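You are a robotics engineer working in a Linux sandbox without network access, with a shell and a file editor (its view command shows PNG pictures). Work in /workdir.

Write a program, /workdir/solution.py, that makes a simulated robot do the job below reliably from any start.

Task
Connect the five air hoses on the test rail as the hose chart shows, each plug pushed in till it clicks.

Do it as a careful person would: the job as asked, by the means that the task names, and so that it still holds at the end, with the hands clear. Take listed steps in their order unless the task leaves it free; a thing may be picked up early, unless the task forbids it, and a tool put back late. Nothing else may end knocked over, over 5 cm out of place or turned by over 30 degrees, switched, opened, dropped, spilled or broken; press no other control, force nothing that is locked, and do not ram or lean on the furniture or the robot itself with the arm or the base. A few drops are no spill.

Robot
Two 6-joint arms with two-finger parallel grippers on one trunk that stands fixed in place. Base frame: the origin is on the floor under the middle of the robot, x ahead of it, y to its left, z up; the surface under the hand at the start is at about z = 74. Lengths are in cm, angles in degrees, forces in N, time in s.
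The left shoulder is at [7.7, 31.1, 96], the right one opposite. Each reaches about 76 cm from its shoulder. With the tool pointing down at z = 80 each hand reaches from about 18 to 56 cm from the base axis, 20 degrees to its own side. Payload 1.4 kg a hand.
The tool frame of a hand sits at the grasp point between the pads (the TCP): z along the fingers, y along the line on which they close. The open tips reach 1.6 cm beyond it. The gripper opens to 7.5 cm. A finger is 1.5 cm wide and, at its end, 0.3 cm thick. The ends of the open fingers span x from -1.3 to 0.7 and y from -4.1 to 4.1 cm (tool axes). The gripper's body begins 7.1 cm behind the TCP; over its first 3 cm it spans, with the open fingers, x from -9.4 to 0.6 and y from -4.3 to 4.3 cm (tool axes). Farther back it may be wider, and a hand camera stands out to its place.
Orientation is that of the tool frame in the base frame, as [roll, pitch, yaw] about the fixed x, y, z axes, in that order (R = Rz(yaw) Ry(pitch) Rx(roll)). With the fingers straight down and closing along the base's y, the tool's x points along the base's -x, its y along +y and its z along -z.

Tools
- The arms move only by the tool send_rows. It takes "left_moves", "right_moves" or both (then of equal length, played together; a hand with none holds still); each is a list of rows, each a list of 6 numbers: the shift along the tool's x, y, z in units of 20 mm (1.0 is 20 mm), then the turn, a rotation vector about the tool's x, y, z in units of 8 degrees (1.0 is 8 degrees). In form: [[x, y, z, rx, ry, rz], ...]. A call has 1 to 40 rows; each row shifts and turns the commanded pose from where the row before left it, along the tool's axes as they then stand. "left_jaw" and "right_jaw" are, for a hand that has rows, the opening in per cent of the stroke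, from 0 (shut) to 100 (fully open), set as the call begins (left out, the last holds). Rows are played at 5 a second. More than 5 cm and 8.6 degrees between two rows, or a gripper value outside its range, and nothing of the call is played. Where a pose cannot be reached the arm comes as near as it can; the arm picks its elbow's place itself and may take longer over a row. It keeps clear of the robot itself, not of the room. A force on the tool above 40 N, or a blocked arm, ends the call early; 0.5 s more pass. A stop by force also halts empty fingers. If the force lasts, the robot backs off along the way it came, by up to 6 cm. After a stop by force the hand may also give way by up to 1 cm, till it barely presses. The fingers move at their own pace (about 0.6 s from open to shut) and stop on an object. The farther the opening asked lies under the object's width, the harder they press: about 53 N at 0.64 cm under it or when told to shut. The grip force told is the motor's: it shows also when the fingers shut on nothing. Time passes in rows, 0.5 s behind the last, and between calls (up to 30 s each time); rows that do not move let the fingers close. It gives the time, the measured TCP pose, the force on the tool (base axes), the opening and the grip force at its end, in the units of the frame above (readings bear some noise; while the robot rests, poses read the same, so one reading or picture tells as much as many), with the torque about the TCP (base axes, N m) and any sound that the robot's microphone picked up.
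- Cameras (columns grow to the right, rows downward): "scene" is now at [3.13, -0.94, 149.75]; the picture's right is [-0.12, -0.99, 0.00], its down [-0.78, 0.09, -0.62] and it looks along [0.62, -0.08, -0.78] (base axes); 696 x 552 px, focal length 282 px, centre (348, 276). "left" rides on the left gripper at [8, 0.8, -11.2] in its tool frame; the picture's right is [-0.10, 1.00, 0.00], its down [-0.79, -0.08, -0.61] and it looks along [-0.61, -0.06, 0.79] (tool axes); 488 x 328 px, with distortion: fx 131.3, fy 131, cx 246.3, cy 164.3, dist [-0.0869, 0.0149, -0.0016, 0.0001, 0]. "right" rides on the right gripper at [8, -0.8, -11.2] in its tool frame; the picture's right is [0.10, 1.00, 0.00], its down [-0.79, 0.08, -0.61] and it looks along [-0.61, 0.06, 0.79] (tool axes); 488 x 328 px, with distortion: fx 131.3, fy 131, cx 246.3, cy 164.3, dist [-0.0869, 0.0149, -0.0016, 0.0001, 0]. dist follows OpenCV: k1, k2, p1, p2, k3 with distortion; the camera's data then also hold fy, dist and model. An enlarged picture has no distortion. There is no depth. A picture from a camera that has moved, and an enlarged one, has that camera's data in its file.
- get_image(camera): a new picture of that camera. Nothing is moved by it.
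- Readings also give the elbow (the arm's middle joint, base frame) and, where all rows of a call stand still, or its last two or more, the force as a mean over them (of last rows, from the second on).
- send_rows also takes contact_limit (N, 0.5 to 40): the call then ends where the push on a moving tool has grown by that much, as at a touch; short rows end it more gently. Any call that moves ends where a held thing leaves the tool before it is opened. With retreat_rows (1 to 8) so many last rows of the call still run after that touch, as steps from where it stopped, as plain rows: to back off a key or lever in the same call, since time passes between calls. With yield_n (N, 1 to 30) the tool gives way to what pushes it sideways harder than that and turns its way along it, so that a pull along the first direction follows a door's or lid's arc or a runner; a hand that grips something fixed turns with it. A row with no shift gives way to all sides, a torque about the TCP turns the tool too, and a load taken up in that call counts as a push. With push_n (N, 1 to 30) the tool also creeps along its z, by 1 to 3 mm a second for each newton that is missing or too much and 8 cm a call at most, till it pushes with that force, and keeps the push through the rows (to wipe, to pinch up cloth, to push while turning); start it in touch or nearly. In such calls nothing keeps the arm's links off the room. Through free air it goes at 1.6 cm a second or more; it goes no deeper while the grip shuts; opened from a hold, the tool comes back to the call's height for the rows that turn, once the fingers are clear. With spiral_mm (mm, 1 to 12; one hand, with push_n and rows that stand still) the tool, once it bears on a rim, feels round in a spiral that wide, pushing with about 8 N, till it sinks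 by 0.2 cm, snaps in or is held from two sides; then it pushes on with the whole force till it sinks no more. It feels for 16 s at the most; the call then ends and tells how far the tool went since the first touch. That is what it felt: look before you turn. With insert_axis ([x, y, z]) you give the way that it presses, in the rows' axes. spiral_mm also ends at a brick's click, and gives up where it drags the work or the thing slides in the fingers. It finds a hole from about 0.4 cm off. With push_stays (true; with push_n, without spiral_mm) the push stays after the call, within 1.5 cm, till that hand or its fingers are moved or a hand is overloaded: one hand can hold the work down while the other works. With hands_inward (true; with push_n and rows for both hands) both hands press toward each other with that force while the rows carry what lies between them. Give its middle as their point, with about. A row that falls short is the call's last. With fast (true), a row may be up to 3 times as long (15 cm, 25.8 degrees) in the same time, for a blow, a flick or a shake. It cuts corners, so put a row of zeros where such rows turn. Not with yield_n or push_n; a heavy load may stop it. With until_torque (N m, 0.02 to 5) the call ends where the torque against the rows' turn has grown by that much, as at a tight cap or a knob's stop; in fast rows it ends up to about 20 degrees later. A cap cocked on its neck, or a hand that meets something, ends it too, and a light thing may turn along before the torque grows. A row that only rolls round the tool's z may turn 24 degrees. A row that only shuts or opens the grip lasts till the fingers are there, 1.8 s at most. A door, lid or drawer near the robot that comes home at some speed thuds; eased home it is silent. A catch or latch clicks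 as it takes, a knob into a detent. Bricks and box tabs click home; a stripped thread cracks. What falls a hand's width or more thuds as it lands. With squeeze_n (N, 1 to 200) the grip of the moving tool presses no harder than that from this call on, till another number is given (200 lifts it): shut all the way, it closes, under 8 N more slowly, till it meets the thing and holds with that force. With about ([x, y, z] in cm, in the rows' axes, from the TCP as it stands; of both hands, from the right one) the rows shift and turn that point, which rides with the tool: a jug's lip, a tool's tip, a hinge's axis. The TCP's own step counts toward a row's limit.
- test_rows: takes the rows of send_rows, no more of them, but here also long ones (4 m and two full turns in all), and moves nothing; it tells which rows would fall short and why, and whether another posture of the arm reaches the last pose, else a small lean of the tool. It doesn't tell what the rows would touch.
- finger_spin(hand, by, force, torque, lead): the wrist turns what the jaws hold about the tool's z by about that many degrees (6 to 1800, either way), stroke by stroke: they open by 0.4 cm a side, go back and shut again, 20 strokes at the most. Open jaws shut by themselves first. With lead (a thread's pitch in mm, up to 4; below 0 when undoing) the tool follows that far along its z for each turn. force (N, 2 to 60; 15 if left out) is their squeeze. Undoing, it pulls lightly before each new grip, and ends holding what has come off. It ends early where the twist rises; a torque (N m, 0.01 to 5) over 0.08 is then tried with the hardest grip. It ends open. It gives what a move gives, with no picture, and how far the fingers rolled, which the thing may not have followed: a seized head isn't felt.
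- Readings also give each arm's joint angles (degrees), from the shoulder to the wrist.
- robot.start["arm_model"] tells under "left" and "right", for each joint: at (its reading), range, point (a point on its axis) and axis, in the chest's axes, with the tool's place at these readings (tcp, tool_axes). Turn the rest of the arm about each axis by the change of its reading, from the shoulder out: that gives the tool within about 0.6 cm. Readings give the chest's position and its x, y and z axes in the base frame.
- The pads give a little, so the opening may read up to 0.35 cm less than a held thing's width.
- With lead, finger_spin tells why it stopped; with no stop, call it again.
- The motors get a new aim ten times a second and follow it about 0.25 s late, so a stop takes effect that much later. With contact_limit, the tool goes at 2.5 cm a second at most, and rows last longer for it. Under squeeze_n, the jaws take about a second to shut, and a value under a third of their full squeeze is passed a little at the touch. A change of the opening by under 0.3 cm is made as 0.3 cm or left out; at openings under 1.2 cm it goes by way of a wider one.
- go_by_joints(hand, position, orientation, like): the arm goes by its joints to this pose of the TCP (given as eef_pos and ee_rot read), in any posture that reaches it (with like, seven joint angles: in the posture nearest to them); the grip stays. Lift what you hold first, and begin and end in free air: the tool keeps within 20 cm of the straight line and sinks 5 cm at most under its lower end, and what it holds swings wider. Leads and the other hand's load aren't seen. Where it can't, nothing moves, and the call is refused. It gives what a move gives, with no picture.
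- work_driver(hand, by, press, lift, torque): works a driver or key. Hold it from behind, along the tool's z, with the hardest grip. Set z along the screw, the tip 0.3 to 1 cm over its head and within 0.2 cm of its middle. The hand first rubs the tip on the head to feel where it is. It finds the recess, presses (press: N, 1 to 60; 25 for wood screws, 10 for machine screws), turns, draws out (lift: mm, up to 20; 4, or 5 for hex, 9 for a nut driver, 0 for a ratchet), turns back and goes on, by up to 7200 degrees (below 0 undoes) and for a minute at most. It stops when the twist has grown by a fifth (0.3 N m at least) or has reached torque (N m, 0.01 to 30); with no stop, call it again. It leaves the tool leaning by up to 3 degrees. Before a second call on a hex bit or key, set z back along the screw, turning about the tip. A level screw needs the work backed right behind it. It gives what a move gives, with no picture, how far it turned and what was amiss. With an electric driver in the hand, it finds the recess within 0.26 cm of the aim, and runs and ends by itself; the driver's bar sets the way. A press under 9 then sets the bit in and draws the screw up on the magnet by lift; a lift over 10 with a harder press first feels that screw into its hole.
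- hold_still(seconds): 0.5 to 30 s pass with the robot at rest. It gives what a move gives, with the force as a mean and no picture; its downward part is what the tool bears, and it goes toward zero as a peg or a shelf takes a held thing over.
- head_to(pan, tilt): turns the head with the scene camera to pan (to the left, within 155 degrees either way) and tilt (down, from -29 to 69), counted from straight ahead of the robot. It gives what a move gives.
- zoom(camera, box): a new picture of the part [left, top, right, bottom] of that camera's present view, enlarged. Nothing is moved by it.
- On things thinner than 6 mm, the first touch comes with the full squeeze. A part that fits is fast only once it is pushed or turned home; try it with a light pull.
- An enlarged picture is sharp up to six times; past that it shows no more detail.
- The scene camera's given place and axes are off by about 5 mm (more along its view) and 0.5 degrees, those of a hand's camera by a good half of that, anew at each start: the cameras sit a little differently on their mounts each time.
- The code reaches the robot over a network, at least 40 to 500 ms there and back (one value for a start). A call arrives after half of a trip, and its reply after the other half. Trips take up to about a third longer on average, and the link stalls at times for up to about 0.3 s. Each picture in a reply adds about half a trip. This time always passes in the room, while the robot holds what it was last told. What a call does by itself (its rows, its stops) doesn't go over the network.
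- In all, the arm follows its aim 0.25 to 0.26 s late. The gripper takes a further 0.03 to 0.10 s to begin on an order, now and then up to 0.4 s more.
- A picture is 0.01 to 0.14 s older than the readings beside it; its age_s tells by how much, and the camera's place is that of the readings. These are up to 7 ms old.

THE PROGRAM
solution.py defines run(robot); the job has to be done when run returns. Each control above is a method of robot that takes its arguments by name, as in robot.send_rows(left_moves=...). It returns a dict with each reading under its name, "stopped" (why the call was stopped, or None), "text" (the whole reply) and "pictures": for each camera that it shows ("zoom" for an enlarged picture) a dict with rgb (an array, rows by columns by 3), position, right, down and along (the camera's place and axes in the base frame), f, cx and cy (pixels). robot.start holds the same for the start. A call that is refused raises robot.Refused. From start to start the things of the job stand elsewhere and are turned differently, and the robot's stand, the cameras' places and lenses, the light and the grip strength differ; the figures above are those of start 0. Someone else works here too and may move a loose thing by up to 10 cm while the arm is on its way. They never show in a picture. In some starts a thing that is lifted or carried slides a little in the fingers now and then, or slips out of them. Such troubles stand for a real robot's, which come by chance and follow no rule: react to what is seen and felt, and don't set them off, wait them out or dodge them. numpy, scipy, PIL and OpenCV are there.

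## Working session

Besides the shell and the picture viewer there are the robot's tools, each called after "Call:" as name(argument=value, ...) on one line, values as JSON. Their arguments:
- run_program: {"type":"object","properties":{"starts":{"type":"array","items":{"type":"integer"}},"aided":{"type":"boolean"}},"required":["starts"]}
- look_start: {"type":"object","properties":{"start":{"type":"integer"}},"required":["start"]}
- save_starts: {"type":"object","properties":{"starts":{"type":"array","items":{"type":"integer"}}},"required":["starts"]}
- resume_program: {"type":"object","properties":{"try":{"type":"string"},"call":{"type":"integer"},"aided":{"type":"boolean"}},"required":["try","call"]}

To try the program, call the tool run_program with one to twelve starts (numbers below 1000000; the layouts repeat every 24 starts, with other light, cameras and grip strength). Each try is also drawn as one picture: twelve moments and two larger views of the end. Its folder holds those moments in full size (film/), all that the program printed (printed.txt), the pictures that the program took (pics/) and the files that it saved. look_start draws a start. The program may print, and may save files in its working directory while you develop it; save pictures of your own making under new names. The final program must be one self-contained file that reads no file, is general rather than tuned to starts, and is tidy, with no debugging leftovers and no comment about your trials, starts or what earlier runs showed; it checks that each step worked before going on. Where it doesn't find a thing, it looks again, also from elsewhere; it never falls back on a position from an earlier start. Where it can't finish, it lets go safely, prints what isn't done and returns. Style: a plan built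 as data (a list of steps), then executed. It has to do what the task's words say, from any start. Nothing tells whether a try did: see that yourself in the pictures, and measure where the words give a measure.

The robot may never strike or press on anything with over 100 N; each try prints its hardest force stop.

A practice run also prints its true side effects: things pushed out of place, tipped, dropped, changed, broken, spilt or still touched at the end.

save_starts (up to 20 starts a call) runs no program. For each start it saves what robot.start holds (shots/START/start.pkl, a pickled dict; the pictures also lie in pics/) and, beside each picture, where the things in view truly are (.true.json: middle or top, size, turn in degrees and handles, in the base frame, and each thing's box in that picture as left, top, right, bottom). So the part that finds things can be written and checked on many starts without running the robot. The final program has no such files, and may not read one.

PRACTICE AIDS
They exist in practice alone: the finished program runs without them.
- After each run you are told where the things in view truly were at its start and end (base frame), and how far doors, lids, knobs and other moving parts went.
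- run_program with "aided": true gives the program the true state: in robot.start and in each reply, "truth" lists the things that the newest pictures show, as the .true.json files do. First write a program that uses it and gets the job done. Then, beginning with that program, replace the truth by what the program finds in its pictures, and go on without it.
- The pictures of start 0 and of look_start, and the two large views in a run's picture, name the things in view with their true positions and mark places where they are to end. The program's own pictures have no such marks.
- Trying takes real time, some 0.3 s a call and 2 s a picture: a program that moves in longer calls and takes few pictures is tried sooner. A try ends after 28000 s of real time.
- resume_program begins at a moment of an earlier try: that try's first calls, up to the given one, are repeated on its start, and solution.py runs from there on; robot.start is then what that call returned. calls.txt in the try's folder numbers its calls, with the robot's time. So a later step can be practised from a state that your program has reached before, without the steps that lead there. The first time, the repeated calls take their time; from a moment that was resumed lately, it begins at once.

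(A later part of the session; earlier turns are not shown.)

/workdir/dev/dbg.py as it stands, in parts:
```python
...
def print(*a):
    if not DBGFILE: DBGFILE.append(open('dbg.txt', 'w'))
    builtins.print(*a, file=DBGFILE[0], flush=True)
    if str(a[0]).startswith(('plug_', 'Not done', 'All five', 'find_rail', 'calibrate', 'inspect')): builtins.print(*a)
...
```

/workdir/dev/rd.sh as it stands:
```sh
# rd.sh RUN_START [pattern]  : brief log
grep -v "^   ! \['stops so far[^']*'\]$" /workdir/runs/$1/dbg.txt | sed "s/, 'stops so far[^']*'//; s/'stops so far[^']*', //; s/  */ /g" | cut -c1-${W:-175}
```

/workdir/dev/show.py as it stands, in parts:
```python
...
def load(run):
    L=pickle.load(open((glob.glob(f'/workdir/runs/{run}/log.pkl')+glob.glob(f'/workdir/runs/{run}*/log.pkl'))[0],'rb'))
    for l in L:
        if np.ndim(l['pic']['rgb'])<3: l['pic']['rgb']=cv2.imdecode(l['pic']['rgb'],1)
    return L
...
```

```bash
cd /workdir && cat dev/job.py
```

```text
SAFE_HEIGHT = 20.0
TABLE_Z = 74.0
HEAD_POSES = [(0, 55), (-18, 50), (18, 50)]
AIMS = np.array([(0.0, 0.0), (0.0, 0.0), (0.0, 0.15), (0.0, -0.2), (0.22, 0.0), (-0.22, 0.0)])
PUSHES = (19.0, 24.0, 29.0)


def has_entered(place):
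    """Whether a pin's tip at this place (beside, in front of and above a port) is in the port."""
    return place[1] < -0.08 and np.hypot(place[0], place[2]) < 0.35


class Job:
    """The steps of the job. Each one looks first, checks what it did and raises Trouble where that failed."""

    def __init__(self, robot):
        self.link = Link(robot)
        self.hands = [Hand(self.link, name) for name in ("left", "right")]
        self.table_z = TABLE_Z
        self.rail = self.scene = self.head = None
        self.filled, self.failures = {}, 0
        self.remedies = cycle(("spread", "spread", "lift", "spread", "lift other"))

    # Looking

    def clear_view(self, head=HEAD_POSES[0]):
        for hand in self.hands:
            self.park(hand)
        if head != self.head:
            self.link.call("head_to", pan=head[0], tilt=head[1])
            self.head, self.scene = head, self.link.picture("scene")

    def scene_view(self, points):
        """An enlarged view of the head's camera that shows these places."""
        pixels = self.scene.project(points).reshape(-1, 2)
        middle, half = (pixels.max(0) + pixels.min(0)) / 2, np.maximum(np.ptp(pixels, axis=0) / 2, self.scene.size / 12.0)
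        return self.link.zoom("scene", np.r_[np.maximum(middle - half, 0), np.minimum(middle + half, self.scene.size)])

    def face_views(self, rail):
        return [self.scene_view(rail.point(u)) for u in (6.0, 21.3, 36.6)]

    def find_rail(self):
        for head in HEAD_POSES:
            self.clear_view(head)
            rail = Rail.find(self.scene_view([[44, 36, TABLE_Z + 4], [44, -36, TABLE_Z + 4], [64, 0, TABLE_Z + 4]]), TABLE_Z)
            rail = rail and rail.refined(self.face_views(rail))
            if rail:
                self.rail, self.table_z = rail, rail.table_z
                return
        raise Trouble("the rail is not to be seen")

    def find_mount(self, hand):
        """Lets a hand look at its own fingers against different grounds, until the looks agree on its camera's place."""
        shifts = []
        for inward in (0.0, 7.0, 12.0, 17.0, 22.0, -6.0):
            hand.move(shifted(parked(hand), [0.0, -inward * hand.side, 0.0]), pace=4.0, jaw=100, rest=2)
            shift = hand.see_fingers()
            if shift is not None:
                shifts.append(shift)
                hand.mount_shift = np.median(shifts, 0)
                if len(shifts) > 1 and np.linalg.norm(shift - hand.mount_shift) < 0.15:
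                    return

    def calibrate(self, name):
        """Lets a hand look at its own fingers and at the rail's print, to learn where it truly is."""
        hand = next(hand for hand in self.hands if hand.name == name)
        self.find_mount(hand)
        for offset in (12.0, 16.0, 8.0):
            u = PORT_U[-1] / 2 - offset * hand.side
            pose = frame(tool_axes(self.rail.heading, GRIP_TILT - 10), self.rail.point(u, 7.0, 7.0))
            hand.travel(hand.joints_for(shifted(pose, 9.0 * UP), NEUTRAL)[0], pace=4.5)
            hand.move(pose, pace=3.0)
            if hand.see_rail(self.rail, self.rail.point(u), 2.0):
                hand.calibrated = True
                return self.park(hand)
        raise Trouble(f"the {name} hand does not make out the rail")

    def find_hose(self, colour):
        for head in HEAD_POSES:
            self.clear_view(head)
            halves = [[[x, y * side, self.table_z] for x, y in ((21, -3), (21, 52), (85, -3))] for side in (1, -1)]
            layout = Layout([self.scene_view(half) for half in halves], self.rail, self.filled)
            planner = Planner(layout, self.hands, colour, 0.6 * self.failures)
            if planner.plugs or planner.spots:
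                return planner
        raise Trouble(f"the {colour} hose is not to be seen")

    def is_touched(self, colour):
        with suppress(Trouble):
            planner = self.find_hose(colour)
            return planner.layout.read(planner.others, planner.points).min() < 1.6
        return False

    def inspect(self):
        """Looks whether the plugs are still in their ports."""
        self.clear_view()
        empty = {u for _, u, _ in self.rail.open_ports(self.face_views(self.rail))}
        self.filled = {port: colour for port, colour in self.filled.items() if PORTS[port] not in empty}

    # Moving hoses

    def park(self, hand):
        way_out, hand.way_out = hand.way_out, []
        if way_out:
            hand.play_joints(way_out[max(hand.nearest(way_out), 1):], pace=3.0)
        pose = hand.true_pose()
        if np.linalg.norm(difference(parked(hand), pose)[:3]) > 4.0:
            rise = self.table_z + SAFE_HEIGHT - pose[2, 3]
            if rise > 2.0:
                hand.move(shifted(pose, rise * UP), pace=4.0)
            hand.travel(hand.joints_for(parked(hand), NEUTRAL)[0], pace=4.5)

    def approach(self, grasp, stage):
        """Brings the open hand down to this stage of the grasp's ascent."""
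        hand = grasp.hand
        hand.travel(grasp.ascent[-1], pace=4.5, jaw=100.0 * grasp.opening / STROKE)
        hand.way_out = grasp.ascent
        hand.play_joints(grasp.ascent[stage:][::-1], pace=3.0)

    def grip(self, grasp, colour, aside=np.zeros(3)):
        """Takes a plug for pushing it in, and measures how it sits in the fingers.

        The hand comes and goes this far aside, so that it does not catch the loop of another hose above the plug.
        """
        hand = grasp.hand
        self.approach(grasp, 2)
        hand.move(*(shifted(grasp.pose, aside + rise * UP) for rise in RISES[2:0:-1]))
        plug = hand.see_plug(colour, grasp.plug, 2.4, [1.5, 1.5, 1.0, 10.0, 7.0])
        hand.hover(grip_pose(plug.eased()), 2.1, aside)
        try:
            plug = hand.see_plug(colour, plug, 0.8, [0.7, 0.7, 0.5, 4.0, 4.0])
        except Trouble:
            plug = hand.see_plug(colour, plug, 2.4, [1.5, 1.5, 0.6, 10.0, 7.0])
            hand.hover(grip_pose(plug.eased()), 2.1)
        pose = grip_pose(plug.eased())
        hand.set_down(pose, 0.35, 0.33)
        hand.take(plug)
        hand.carry(hand.path_through(shifted(pose, UP), shifted(pose, aside + UP), shifted(pose, aside + 5.0 * UP)), pace=1.5)
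        hand.see_held(colour, 0.9, 4.0)
        hand.way_out = []

    def straddle(self, planner, grasp, lying=True):
        """Sets the fingers down at a hose, and tells where. If it is lying on the table, the hand looks at it first."""
        hand = grasp.hand
        self.approach(grasp, 2)
        pose = shifted(grasp.pose, hand.see_hose(planner.colour, planner.points, grasp.pose[:3, 3]) if lying else 0.0)
        hand.hover(pose, 3.0)
        hand.set_down(pose, 0.5 if grasp.plug else 1.1, 1.0)
        return pose

    def transfer(self, planner, pair, lying=True):
        """Pinches a hose and lays it down elsewhere."""
        if pair is None:
            raise Trouble("there is no way to take the hose")
        grasp, placing = pair
        hand, pose = grasp.hand, self.straddle(planner, grasp, lying)
        hand.close_on(PLUG_WIDTH if grasp.plug else HOSE_WIDTH)
        hand.carry(hand.path_through(shifted(pose, 3.0 * UP)) + grasp.ascent[2:], pace=2.0)
        hand.sag = np.zeros(6)
        hand.carry(hand.route(hand.joints, placing.ascent[-1]), pace=2.5, rest=2)
        hand.way_out = placing.ascent
        hand.carry(placing.ascent[-2:0:-1], pace=1.5)
        with suppress(Stopped):
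            hand.move(shifted(placing.pose, 1.2 * UP), pace=1.0)
        slipped = hand.read("opening") < HOSE_WIDTH[0]
        hand.let_go(placing.opening)
        hand.move(shifted(placing.pose, 6.0 * UP), pace=2.0)
        hand.way_out = placing.ascent[3:]
        if slipped:
            raise Trouble("the hose slipped out")

    def spread(self, planner, grasp):
        """Parts the legs of a hose by opening the fingers between them."""
        pose = self.straddle(planner, grasp)
        grasp.hand.open_to(STROKE)
        grasp.hand.open_to(2.0)
        grasp.hand.move(shifted(pose, 6.0 * UP), pace=2.0)

    def hands_for(self, port):
        home = grip_pose(Plug(self.rail.point(PORTS[port], 1.0), self.rail.pose[:3, 0]))
        return [hand for hand in self.hands
                if hand.reaches(home) is not None and hand.strain(home[:3, 3], self.rail.heading) < 2.4]

    # Plugging in

    def loops_round(self, port):
        """How many connected hoses have one end to each side of a port."""
        left, right = ({colour for other, colour in self.filled.items() if side * (PORTS[other] - PORTS[port]) > 0}
                       for side in (-1, 1))
        return len(left & right)

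    def last_crossing(self, first, second):
        """How far from the first port the last other hose is plugged in, on the way to the second."""
        low, high = sorted((PORTS[first], PORTS[second]))
        return max((abs(PORTS[port] - PORTS[first]) for port in self.filled if low < PORTS[port] < high), default=0.0)

    def plug_first(self, colour, *ports):
        """Plugs in one end of a loose hose, so that its other end comes to lie clear of the other hoses' loops.

        A hose whose legs cross or touch is opened first: by spreading it, or by lifting the plug that lies on top.
        """
        if any(port in self.filled for port in ports):
            return
        port, second = sorted(ports, key=self.loops_round, reverse=True)
        hands, u = self.hands_for(port), PORTS[port]
        side = np.sign(PORTS[second] - u)
        crossing = self.last_crossing(port, second)
        over, past = u + side * max(crossing - 0.5, 6.0), u - side * np.clip(7.5 - crossing, 0.0, 1.7)
        for moves in range(5):
            planner = self.find_hose(colour)
            remedy = None if planner.eye is None else next(self.remedies)
            spreading = remedy == "spread" and planner.spreading()
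            if spreading:
                self.spread(planner, spreading)
                continue
            wanted = [plug for plug in planner.plugs if planner.side_of(plug) == (-side if remedy == "lift other" else side)]
            grips = planner.grips(list(filter(planner.lies_free, wanted)), hands, 0.3)
            if grips and (moves or self.failures < 2):
                break
            self.transfer(planner, planner.transfer(wanted, hands) or planner.transfer(wanted, self.hands))
        else:
            raise Trouble("the plug does not come to lie within reach")
        hand = grips[0].hand
        self.grip(grips[0], colour)
        hand.carry(grips[0].ascent[2:], pace=2.0)
        above = hand.joints_for(self.at_port(hand, over, 3.0, RISES[-1] - PORT_HEIGHT), NEUTRAL)[0]
        hand.carry(hand.route(hand.joints, above), pace=2.5, rest=2)
        hand.carry(hand.path_through(*(self.at_port(hand, over, 3.0, v) for v in (18.0, 14.0, 10.0, 6.0)),
                                     self.at_port(hand, past, 2.5, 3.0)), pace=1.5)
        self.insert(hand, colour, port)

    def plug_second(self, colour, *ports):
        """Plugs in the free end of a hose whose other end is in its port."""
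        if sum(port in self.filled for port in ports) != 1:
            return
        port, first = sorted(ports, key=lambda port: port in self.filled)
        hands, u = self.hands_for(port), PORTS[port]
        side = np.sign(u - PORTS[first])
        onward = -side * self.rail.pose[:3, 1]
        for moves in range(3):
            planner = self.find_hose(colour)
            if len(planner.plugs) > 1:
                self.inspect()
                if first not in self.filled:
                    raise Trouble("the first plug has come out")
            grips = planner.grips(planner.plugs, hands, -1.0)
            if grips and (moves or self.failures < 2):
                break
            goals = [Plug(self.rail.point(u, out, BODY_RADIUS - PORT_HEIGHT), level(self.rail.heading - side * swing))
                     for out, swing in product((11.0, 13.0), (30.0, 0.0, 55.0))]
            pair = planner.freeing(goals, hands) if self.failures < 3 else None
            anchor, goal = self.rail.point(PORTS[first], HEX_END), self.rail.point(u + side, 8.0)
            self.transfer(planner, pair or planner.swinging(anchor, goal), lying=bool(pair))
        else:
            raise Trouble("the free plug does not come to lie within reach")
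        hand, gone = grips[0].hand, (grips[0].pose[:3, 3] - self.rail.point(PORTS[first])) @ onward
        self.grip(grips[0], colour, np.clip(self.last_crossing(first, port) + 4.5 - gone, 0.0, 4.0) * onward)
        hand.carry(hand.path_through(shifted(hand.true_pose(), 3.0 * UP), self.at_port(hand, u, 3.0, 4.0)), pace=2.0)
        self.insert(hand, colour, port)

    def at_port(self, hand, u, out, v=0.0):
        """The tool's pose at which the held plug points into the rail, with its tip at this place."""
        return hand.pose_with_tip(frame(self.rail.pose[:3, :3], self.rail.point(u, out, v)))

    def tip_place(self, hand, colour, u, reach=0.3, swing=2.0):
        """Where the held plug's tip is seen: beside the port, out in front of it and above it."""
        hand.see_held(colour, reach, swing)
        if not (hand.see_rail(self.rail, self.rail.point(u, 0.0, 0.5), 3.0) or hand.see_rail(self.rail, self.rail.point(u), 2.0)):
            raise Trouble("the hand does not make out the rail")
        return self.rail.coordinates(apply(hand.true_pose(), hand.held.tip)) - [u, 0.0, 0.0]

    def push(self, hand, u, depth, v, force, angle):
        with suppress(Stopped):
            hand.rock_in(self.at_port(hand, u, -depth, v), self.rail.pose[:3, 0], force, angle)

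    def enter(self, hand, colour, u, beside, above):
        """Steers the pin to this spot of the port's mouth. Tells where it is after a light push."""
        for out, v in ((1.6, 2.1), (2.4, 3.4)):
            hand.settle(self.at_port(hand, u, out, v), 0.9)
            self.tip_place(hand, colour, u, 1.2, 5.0)
            if hand.holds_well():
                break
        else:
            raise Trouble("the plug sits badly in the fingers")
        for _ in range(4):
            hand.settle(self.at_port(hand, u + beside, 0.65, above), 0.7)
            place = self.tip_place(hand, colour, u)
            if np.hypot(place[0] - beside, place[2] - above) < 0.14:
                break
        hand.settle(self.at_port(hand, u + beside, -0.2, above), 0.0)
        self.push(hand, u + beside, 0.3, above, 5.0, 2.0)
        return self.tip_place(hand, colour, u)

    def press_home(self, hand, colour, u):
        """Pushes ever harder until the plug clicks, or else draws it out again. Tells whether it clicked."""
        clicks = self.link.clicks
        for force in PUSHES:
            self.push(hand, u, 0.8, 0.0, force, 6.0)
            if self.link.clicks > clicks:
                return True
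            if self.tip_place(hand, colour, u, 0.6, 5.0)[1] > -0.08:
                return False
        self.push(hand, u, 0.8, 0.0, -14.0, 4.0)
        return False

    def insert(self, hand, colour, port):
        u, jams, stray = PORTS[port], 0, np.array([0.0, -0.08])
        hand.trail += hand.path_through(self.at_port(hand, u, 2.2))
        for aim in AIMS:
            place = self.enter(hand, colour, u, *(aim - stray))
            if not has_entered(place):
                stray = np.clip(stray + 0.6 * np.clip(place[::2] - aim + [0.0, 0.1], -0.3, 0.3), -0.35, 0.35)
            elif self.press_home(hand, colour, u):
                self.filled[port] = colour
                return self.withdraw(hand)
            hand.move(self.at_port(hand, u, 2.2))
            jams += has_entered(place)
            if jams == 2:
                raise Trouble("the plug does not click")
        raise Trouble("the pin does not find the port")

    def withdraw(self, hand):
        hand.trail = []
        hand.play_joints([hand.joints], pace=1.5)
        hand.let_go(2.7)
        hand.move(shifted(hand.true_pose(), 4.0 * UP - 1.5 * self.rail.pose[:3, 0]), pace=1.5)

    def recover(self):
        """Lays back what a hand still holds, and takes the hands out of the way."""
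        for hand in self.hands:
            with suppress(Trouble):
                if hand.trail and hand.read("opening") > HOSE_WIDTH[0]:
                    hand.carry_back()
            with suppress(Trouble):
                hand.let_go(FINGER_OPENING)
            try:
                self.park(hand)
            except Trouble:
                with suppress(Trouble):
                    hand.play([shifted(hand.aim, 8.0 * UP)])
                with suppress(Trouble):
                    hand.jump(parked(hand))
```

```bash
cd /workdir && W=230 bash dev/rd.sh 052_start68 | sed -n 96,135p; ls runs/052_start68 2>/dev/null || ls runs | tail
```

```text
 closed 1.54 miss [-0.07 0.02 -0.04] [-0.1 -0.09 0.18] [-0.5, 0.6, 4.4]
c311 [98] FOUND green ['[46.24 48.68 74.03] 30 90 s1 free', '[49.05 42.89 74.03] 38 90 s-1 free'] 20 spots t=652
c311 TAKE green left plug at [47.7 41.9 74.8] hd 38 tilt 40 open 3.6 cost 0.1 | ['[45.6, 48.2, 74.9] -151 91']
 [99] lying green q0.92 d[-0.11 0.44 0.12] [48.72 43.13 74.27] 34 97 | [48.2, 42.1, 75.0] -145 95
 [100] lying green q0.87 d[-0.08 0.23 0.12] [48.51 43.28 74.37] 34 97 | [48.2, 42.1, 75.0] -145 95
 closed 1.54 miss [ 0.02 -0.09 0.17] [-1.1, -1.2, 1.6]
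 [101] held q0.87 sc0.76 r33/33 d[ 0.03 0.14 -0.04] s0.58 a0.70 t35 [47.73 43.26 78.18] 35 95 | [47.3, 42.1, 78.7] -145 94
 [102] held q0.81 sc0.59 r33/45 d[-0.1 -0.05 0.02] s0.68 a0.70 t35 [ 45.5 -10.76 78.62] -0 89 | [45.2, -11.1, 79.7] 179 89
 c328 tip [-0.2 1.74 1.16] hd -0.1 p -0.6 | [45.2, -11.1, 79.7] 179 89
 c331 tip [-0.16 0.65 -0.18] hd -0.9 p -0.2 | [46.3, -11.1, 78.3] 179 89
 c334 tip [0.16 0.52 0.28] hd 0.3 p -0.3 | [46.4, -11.5, 78.8] -180 90
 c337 tip [-0.02 0.64 0.14] hd -0.1 p 0.1 | [46.3, -11.3, 78.7] -180 90
 c341 tip [-0.01 -0.36 0.02] hd -0.2 p 0.2 | [47.3, -11.3, 78.5] 179 90
 ! ['stopped in row 6 (left hand): the force on the tool passed its limit at 40 N (the readings are from after the stop); the commanded pose is now the measured one']
 [113] rail True [-0.34 -0.23 0. ] [-0.04 0.22 -0.38]
 c344 tip [-0. -0.86 -0.04] hd 0.3 p -4.2 | [47.7, -11.3, 78.6] -180 85
 ! ['heard: snap', 'stopped in row 8 (left hand): the force on the tool passed its limit at 40 N (the readings are from after the stop); the commanded pose is now the measured one']
c352 [115] FOUND green ['[46.16 -0.05 74.03] 23 90 s1 free'] 22 spots t=737
c352 TRANSFER left hose at [34.3 -7.8 74.8] hd -144 tilt 0 open 5.8 cost 4.7 -> at [34.9 -7.5 74.8] hd -89 tilt 0 open 5.8 cost 4.7 trail [15.28 9.52] | ['[47.9, -11.3, 78.5] -180 89', '[45.5, -0.6, 74.8] -155 90']
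 closed 0.45 miss [-1.56 0.43 -0.13] [-1.12 0.53 -0.07] [-0.66 0.43 -0.25] [-0.2, 1.8, 3.6]
c372 [117] FOUND green ['[43.67 2.52 74.03] 38 90 s1 free'] 21 spots t=777
c372 TAKE green right plug at [42.4 1.5 74.8] hd 38 tilt 40 open 3.6 cost 0.0 | ['[47.9, -11.3, 78.5] -179 91', '[43.4, 2.3, 74.8] -140 90'] [0.01 2.02 0. ]
 [118] lying green q0.90 d[ 0.17 -0.02 -0.31] [43.8 2.63 73.75] 40 91 | [43.4, 2.3, 74.8] -140 90
 [119] lying green q0.87 d[-0.19 -0.24 0.12] [43.81 2.32 73.86] 40 91 | [43.4, 2.3, 74.8] -140 90
 closed 1.46 miss [-0.57 -0.72 -0.69] [-0.58 -0.82 -0.46] [-0.33 -0.43 -0.61] [-0.3 -0.38 -0.12] [-0.11 -0.09 -0.11] [-2.7, -0.3, 5.0]
 [120] held q0.85 sc0.42 r12/12 d[-0.09 0.02 -0.05] s0.71 a0.86 t44 [43.39 3.21 77.17] 39 84 | [43.1, 2.9, 78.0] -138 84
 [121] held q0.80 sc0.59 r12/12 d[ 0.03 0.01 -0.02] s0.68 a0.85 t45 [45.65 2.47 78.85] -0 89 | [45.2, 2.2, 79.7] -179 89
 c395 tip [0.67 1.62 1.13] hd 0.2 p -1.1 | [45.2, 2.2, 79.7] -179 89
 c398 tip [0.07 0.63 0.08] hd 0.4 p 0.1 | [46.3, 2.8, 78.6] -180 90
 c402 tip [-0.03 -0.61 0.03] hd -0.4 p 0.5 | [47.5, 2.9, 78.5] 179 90
 ! ['heard: snap']
c410 [128] FOUND yellow ['[55.86 28.08 74.03] -30 90 s1 free', '[46.34 20.3 74.03] -75 90 s-1 free'] 20 spots t=856
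c410 TAKE yellow left plug at [54.4 28.9 74.8] hd -30 tilt 40 open 3.6 cost 0.3 | ['[55.7, 27.5, 74.8] -35 90', '[43.6, 18.8, 79.0] -78 100']
 [129] lying yellow q0.90 d[ 0.27 0.06 -0.01] [56.08 27.91 74.05] -36 92 | [55.7, 27.5, 74.8] -35 90
 [130] lying yellow q0.86 d[-0.34 0.26 0.1 ] [55.96 28.33 74.13] -36 91 | [55.7, 27.5, 74.8] -35 90
 closed 1.46 miss [-0.44 0.03 -0.07] [-0.24 -0.03 0.04] [1.7, 0.3, 0.8]
 [131] held q0.86 sc0.39 r6/6 d[-0.04 0.03 -0.08] s0.73 a0.81 t41 [55.58 28.59 77.98] -35 88 | [55.2, 27.8, 78.5] -33 88
 [132] held q0.85 sc0.57 r9/9 d[-0.02 -0.02 -0. ] s0.75 a0.83 t41 [45.96 17.74 79.35] -1 91 | [45.8, 17.5, 80.1] -1 91
 c429 tip [-0.4 1.24 1.64] hd -0.2 p 1.0 | [45.8, 17.5, 80.1] -1 91
 c432 tip [0.04 0.42 0.14] hd -0.1 p -0.0 | [46.6, 17.0, 78.6] 0 90
calls.txt
dbg.txt
film
film.png
log.pkl
pics
printed.txt
solution.py
```

```bash
cd /workdir && cat dev/hand.py
```

```text
GRIP_TILT = 40.0
NEUTRAL = np.radians([0.0, 30.0, 100.0, 30.0, 90.0, 0.0])
GRIP_ALONG, GRIP_ABOVE = 0.5, 0.75
PLUG_WIDTH, HOSE_WIDTH = (1.3, 1.8), (0.2, 0.62)
STROKE = 7.5
FINGERTIP, SEEN_TIP = np.array([0.5, 0.0, 1.6]), np.array([0.65, 3.93, 1.28])
FINGER_EDGE = np.array([[-0.45, 0.0, 1.6], [-3.55, 0.0, -1.67]])
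HAND_BALLS = np.array([[-0.4, 0.0, 0.2, 1.6], [-1.6, 0.0, -2.0, 2.7], [-3.2, 0.0, -4.8, 3.8], [-4.4, 0.0, -9.0, 5.2],
                       [-4.4, 0.0, -14.0, 4.8], [-4.4, 0.0, -19.0, 4.8], [3.5, 0.0, -11.8, 2.6], [8.7, 0.0, -12.0, 2.9]])


def fingertip_in(view, tip):
    """The pixel at which the dark finger ends, whose tip should be at about this place. None where it is not plain."""
    scale = view.scale_at(tip)
    across, along = np.meshgrid(np.arange(-1.6, 1.6, 0.02), np.arange(-1.3, 3.0, 0.02))
    down = unit(view.project(tip + [-0.1, 0.0, 0.0]) - view.project(tip))
    pixels = view.project(tip) + scale * (along[..., None] * down + across[..., None] * down[::-1] * [1, -1])
    light = cv2.GaussianBlur(sample(view.rgb, pixels).max(-1), (0, 0), 1.5)
    dark = light < 0.5 * (np.percentile(light[-40:], 25) + np.median(light[:60]))
    dark = cv2.morphologyEx(dark.astype(np.uint8), cv2.MORPH_OPEN, disc(7))
    _, labels, stats, _ = cv2.connectedComponentsWithStats(dark)
    if len(stats) < 2:
        return None
    finger = labels == 1 + np.argmax(stats[1:, cv2.CC_STAT_AREA])
    end = finger & (along < along[finger].min() + 0.15)
    return pixels[end].mean(0) if np.ptp(across[end]) < 0.6 and along[end].min() > along.min() else None


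class Hand(Arm):
    """An arm with its gripper, its camera and the plug it holds (in the tool's frame)."""

    def __init__(self, link, name):
        super().__init__(link, name)
        self.camera = link.picture(name)
        self.camera.pose = inverse(self.reading) @ self.camera.pose
        self.held, self.rolls, self.trail, self.way_out = None, None, [], []
        self.mount_shift, self.calibrated = np.zeros(3), False

    def look(self, point, magnification):
        """An enlarged view about a point of the tool's frame, with its camera's pose in that frame."""
        half = self.camera.size / (2.0 * magnification)
        middle = np.clip(self.camera.project(point), half, self.camera.size - half)
        view = self.link.zoom(self.name, np.r_[middle - half, middle + half])
        view.pose = shifted(inverse(self.reading) @ view.pose, self.mount_shift)
        return view

    def see_fingers(self):
        """How far the camera is from its given place, by the open fingertips. None where they are not plain."""
        tips = SEEN_TIP * [[1, 1, 1], [1, -1, 1]]
        view = self.look(tips.mean(0), 3.5)
        pixels = [fingertip_in(view, tip) for tip in tips]
        if any(pixel is None for pixel in pixels):
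            return None
        fit = least_squares(lambda shift: (view.project(tips - shift) - pixels).ravel(), np.zeros(3))
        plain = np.abs(fit.fun).max() < 0.08 * view.scale_at(tips[0]) and np.linalg.norm(fit.x) < 2.2
        return self.mount_shift + fit.x if plain else None

    def see_plug(self, colour, guess, reach, doubts):
        """Measures a lying plug, from a guess in the base frame."""
        tool = self.true_pose()
        view = self.look(apply(inverse(tool), guess.middle), 6.0 if reach < 1.0 else 4.5)
        view.pose = tool @ view.pose
        plug, seen = fit_plug(view, colour, guess, reach, doubts)
        if seen < 0.8:
            nose_down = fit_plug(view, colour, guess.nudged([0.0, 0.0, 0.4, 0.0, -0.36]), reach, doubts)
            plug, seen = nose_down if nose_down[1] > seen + 0.08 else (plug, seen)
        if seen < 0.5:
            raise Trouble("the plug is not where it was")
        return plug

    def see_hose(self, colour, points, place):
        """How far these points of a hose are seen from where they should be. place is the part that matters."""
        tool = self.true_pose()
        view = self.look(apply(inverse(tool), place), 2.0)
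        view.pose = tool @ view.pose
        scale = view.scale_at(place)
        ground = cv2.medianBlur(view.rgb.astype(np.uint8), int(6.0 * scale) | 1)
        rgb = (cv2.GaussianBlur(view.rgb, (0, 0), 1.0) + 4.0) / (ground + np.float32(4.0))
        share = np.clip((rgb.min(-1) - 1.06) / 0.2, 0, 1) if colour == "white" else likeness(rgb, colour)
        steps = np.arange(-4.4, 4.5, 0.2)
        shifts = np.array(list(product(steps, steps, np.arange(-1.2, 2.5, 0.4))))
        pixels = view.project(points[np.linalg.norm(points - place, axis=1) < 11.0] + shifts[:, None])
        scores = (sample(cv2.GaussianBlur(share, (0, 0), 0.12 * scale), pixels) * view.inside(pixels)).mean(1)
        best = np.argmax(scores - shifts ** 2 @ [0.006, 0.006, 0.05])
        DEBUG.update(hose=scores[best])
        if scores[best] < 0.3:
            raise Trouble("the hose is not where it was")
        return shifts[best] * [1.0, 1.0, 0.5]

    def take(self, plug):
        """Closes the fingers on a plug, which brings it to their middle."""
        self.close_on(PLUG_WIDTH)
        self.held, self.rolls = plug.carried(inverse(self.true_pose())), np.zeros(20)
        self.held.rear[1] -= self.held.middle[1]

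    def see_held(self, colour, reach, swing):
        """Measures how the plug sits in the fingers, where it may have slid by reach (cm) and swung by so many degrees."""
        upright = frame(tool_axes(0.0, GRIP_TILT), np.zeros(3))
        view = self.look(self.held.middle, 6.0)
        view.pose = upright @ view.pose
        plug = self.held.carried(upright)
        for _ in range(3):
            shoulder, seen = fit_plug(view, colour, plug, reach, [0.6 * reach, 0.15, 0.6 * reach, 0.1, 0.1], upright)
            if seen < 0.65 and reach < 1.2:
                reach, swing = 1.2, 5.0
                continue
            plug = aim_plug(view, shoulder, swing, self.rolls)
            if np.linalg.norm(plug.axis - shoulder.axis) < np.radians(3.0):
                break
        if seen < 0.4:
            raise Trouble("the plug is not seen in the fingers")
        self.held = plug.carried(inverse(upright))

    def holds_well(self):
        """Whether the plug sits so that it can be pushed home with the fingers clear of the rail."""
        tool = self.pose_with_tip(frame(np.eye(3), [PLUG_LENGTH, 0.0, 0.0]))
        along, _, above = tool[:3, 3]
        return apply(tool, FINGER_EDGE)[:, 0].max() < 3.0 and along > -0.3 and above < 1.5 and tilt_of(tool) < GRIP_TILT + 13.0

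    def see_rail(self, rail, point, magnification):
        """Corrects what the arm knows of its true pose by the print on the rail. Tells whether it saw the print."""
        tool = self.true_pose()
        view = self.look(apply(inverse(tool), point), magnification)
        found = rail.locate_camera(view, tool @ view.pose, 1.8 if self.calibrated else 2.8)
        if found is not None:
            self.learn(found @ inverse(view.pose))
        return found is not None

    def balls(self, joints):
        """Centres and radii of balls that cover the gripper, the camera and the forearm."""
        pose, pivots, _ = self.chain(joints + self.bias[:6])
        forearm = [pivots[3] + share * (pivots[2] - pivots[3]) for share in (0.0, 0.3, 0.6, 1.0)]
        return np.vstack([apply(pose, HAND_BALLS[:, :3]), forearm]) + self.bias[6:], np.r_[HAND_BALLS[:, 3], [6.0] * 4]

    def reaches(self, pose, seed=NEUTRAL, slack=0.0):
        """The joint angles for a true pose, or None where the arm misses it by more than this slack (cm)."""
        joints, miss = self.joints_for(pose, seed)
        return joints if miss < slack + 0.05 else None

    def strain(self, places, heading, tilt=GRIP_TILT):
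        """How awkward it is to work at these places with this heading: 0 is easy, 2 is about the limit."""
        wrist = places - (24.0 * np.sin(np.radians(tilt)) - 4.4 * np.cos(np.radians(tilt))) * level(heading) - self.pivots[0]
        twist = wrap(heading - np.degrees(np.arctan2(wrist[..., 1], wrist[..., 0])))
        return ((np.hypot(wrist[..., 0], wrist[..., 1]) - 34.0) / 14.0) ** 2 + (twist / 80.0) ** 2

    def route(self, start, goal):
        count = int(np.degrees(np.abs(goal - start).max()) / 7.0) + 1
        return [start + (goal - start) * (i + 1) / count for i in range(count)]

    def travel(self, joints, **options):
        """Goes far, by turning each joint evenly."""
        self.sag = np.zeros(6)
        self.play_joints(self.route(self.joints, joints), **options)

    def carry(self, path, **options):
        """Carries what the hand holds through these joint angles, and keeps them in mind as the way back."""
        self.trail += path
        self.play_joints(path, **options)

    def carry_back(self):
        """Goes back the way it has carried, to where it took hold."""
        self.play_joints(self.trail[self.nearest(self.trail)::-1], pace=1.5)

    def nearest(self, path):
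        """The index of the joint angles on a path that the arm is nearest to."""
        return int(np.argmin(np.linalg.norm(np.array(path) - self.joints, axis=1)))

    def settle(self, pose, share):
        """Comes to rest at a true pose, and makes up for this share of the sag that is left from now on."""
        joints = self.joints_for(pose)[0]
        self.play_joints(self.shaken(joints))
        self.sag += share * np.clip(joints - self.joints, -0.03, 0.03)

    def hover(self, pose, height, aside=np.zeros(3)):
        """Comes down to this height above a pose, by a way so far aside, and makes up for the sag from now on."""
        shifts = (aside + 2.0 * UP, aside + UP, UP, 0.0)
        path = self.path_through(*(shifted(pose, shift + height * UP) for shift in shifts))
        self.play_joints(path, pace=1.5)
        self.sag += 0.8 * np.clip(path[-1] - self.joints, -0.04, 0.04)

    def set_down(self, pose, press, tolerance):
        """Lowers the open fingers gently to a pose on the table, and again where they miss the table or stand off the pose."""
        offset = np.zeros(3)
        for _ in range(6):
            self.move(shifted(pose, offset + 0.8 * UP), pace=0.8)
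            with suppress(Stopped):
                self.move(shifted(pose, offset - press * UP), pace=0.3)
            miss = difference(pose, self.true_pose())[:3]
            DEBUG.setdefault('miss', []).append(miss)
            if miss[2] > max(press - 0.5, 0.6):
                press = min(press + 0.8, 2.7)
            elif miss[2] < -0.6:
                offset, press = np.clip(offset + 0.4 * miss * [1, 1, 0], -1.3, 1.3), min(press + 0.7, 2.0)
            elif np.linalg.norm(miss[:2]) > tolerance:
                offset = offset + 0.9 * miss * [1, 1, 0]
            else:
                break
        if self.read("contact_force")[2] > 9.0:
            self.play([shifted(self.aim, 0.4 * UP)], rest=1)

    def close_on(self, widths):
        with suppress(Stopped):
            self.open_to(0.0)
        if self.link.reply["stopped"]:
            self.open_to(0.0)
        if not widths[0] < self.read("opening") < widths[1]:
            raise Trouble("the fingers did not close on it")
        self.trail = [self.joints]

    def open_to(self, opening):
        self.play([], jaw=100.0 * opening / STROKE, rest=4)

    def let_go(self, opening):
        self.held, self.trail = None, []
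        self.open_to(opening)

    def pose_with_tip(self, goal):
        """The pose of the tool at which the held plug's tip has this pose."""
        side = unit(np.cross(np.cross(self.held.axis, [0.0, 1.0, 0.0]), self.held.axis))
        return goal @ inverse(frame(np.column_stack([self.held.axis, side, np.cross(self.held.axis, side)]), self.held.tip))

    def rock_in(self, pose, direction, force, angle):
        """Pushes the held plug with this force while it rocks about its tip in a dying spiral."""
        joints = self.joints_for(pose)[0]
        tip = apply(pose, self.held.tip)
        wrench = np.r_[direction, np.cross(tip - pose[:3, 3], direction)]
        lead = self.chain(joints)[2].T @ wrench / 100.0 / STIFFNESS
        path = [joints + share * force * lead for share in (1 / 3, 2 / 3, 1.0)]
        ramp = path[::-1] + [joints]
        for i, size in enumerate(np.radians(np.linspace(angle, 1.0, 24))):
            rock = turn(size * axes_along(direction)[:, 1:] @ [np.cos(i * np.pi / 4), np.sin(i * np.pi / 4)])
            path.append(self.joints_for(frame(rock, tip - rock @ tip) @ pose, joints)[0] + force * lead)
        self.play_joints(path + ramp, pace=4.5)
```

```bash
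cd /workdir && cat dev/rd.sh; python3 - <<'E'
import pickle
L=pickle.load(open('runs/052_start68/log.pkl','rb'))
print(type(L), len(L))
x=L[-1] if isinstance(L,list) else L
print(type(x))
print(str(x)[:1500])
E
```

```text
# rd.sh RUN_START [pattern]  : brief log
grep -v "^   ! \['stops so far[^']*'\]$" /workdir/runs/$1/dbg.txt | sed "s/, 'stops so far[^']*'//; s/'stops so far[^']*', //; s/  */ /g" | cut -c1-${W:-175}
<class 'list'> 158
<class 'dict'>
{'tag': 'final', 'call': 488, 'cam': 'scene', 'pic': {'position': array([2.8300e+00, 1.0000e-02, 1.4928e+02]), 'right': array([ 0.0013, -1.    ,  0.    ]), 'down': array([-0.8185, -0.001 , -0.5745]), 'along': array([ 5.745e-01,  7.000e-04, -8.185e-01]), 'f': 1626.8, 'cx': 66.0, 'cy': 222.0, 'age_s': 0.019, 'rgb': array([137,  80,  78, ...,  66,  96, 130], shape=(438184,), dtype=uint8)}, 'truth': [{'name': 'red air hose', 'centre': [39.7, 16.4, 77.5], 'corners': [[36.3, 13.1, 76.7], [45.9, 11.3, 78.5], [45.9, 21.3, 78.4], [36.3, 19.5, 77.2]], 'top_z': 78.5}, {'name': 'red plug', 'centre': [48.1, 21.3, 78.5], 'size': [1.7, 1.7, 4.3], 'yaw': -90.0, 'tilt': 91, 'foot_top_z': [77.5, 79.4]}, {'name': 'red plug', 'centre': [48.2, 11.3, 78.5], 'size': [1.7, 1.7, 4.3], 'yaw': -90.0, 'tilt': 90, 'foot_top_z': [77.4, 79.6]}, {'name': 'yellow air hose', 'centre': [39.7, 12.1, 77.8], 'corners': [[35.7, 9.3, 77.4], [45.9, 7.1, 78.5], [45.9, 17.1, 78.5], [36.1, 14.5, 77.3]], 'top_z': 78.5}, {'name': 'yellow plug', 'centre': [48.2, 17.1, 78.5], 'size': [1.7, 1.7, 4.3], 'yaw': -90.0, 'tilt': 90, 'foot_top_z': [77.4, 79.6]}, {'name': 'yellow plug', 'centre': [48.2, 7.1, 78.5], 'size': [1.7, 1.7, 4.3], 'yaw': -90.0, 'tilt': 90, 'foot_top_z': [77.5, 79.5]}, {'name': 'green air hose', 'centre': [39.9, -4.4, 78.5], 'corners': [[36.3, -8.1, 78.4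], [45.6, -11.2, 78.4], [45.9, 2.8, 78.5], [38.5, 0.4, 78.6]], 'top_z': 78.6}, {'name': 'green plug', 'centre': [47.9, -11.3, 78.5], 'size': [1.7, 1.7, 4.3]
```

```bash
cd /workdir && sed -n 335,356p runs/052_start68/calls.txt | cut -c1-260; tail -5 runs/052_start68/printed.txt
```

```text
335 707.2 s send_rows
336 707.4 s zoom
337 707.8 s zoom
338 713.7 s send_rows
339 720.6 s send_rows
340 720.8 s zoom
341 721.2 s zoom
342 723.2 s send_rows
343 723.4 s zoom
344 723.8 s zoom
345 726.3 s send_rows
346 727.2 s send_rows
347 728.9 s send_rows
348 730.2 s send_rows
349 731.5 s send_rows
350 737.0 s send_rows
351 737.2 s zoom
352 737.5 s zoom
353 744.6 s send_rows
354 745.5 s send_rows
355 747.4 s send_rows
356 748.8 s send_rows
All five hoses are connected.
```

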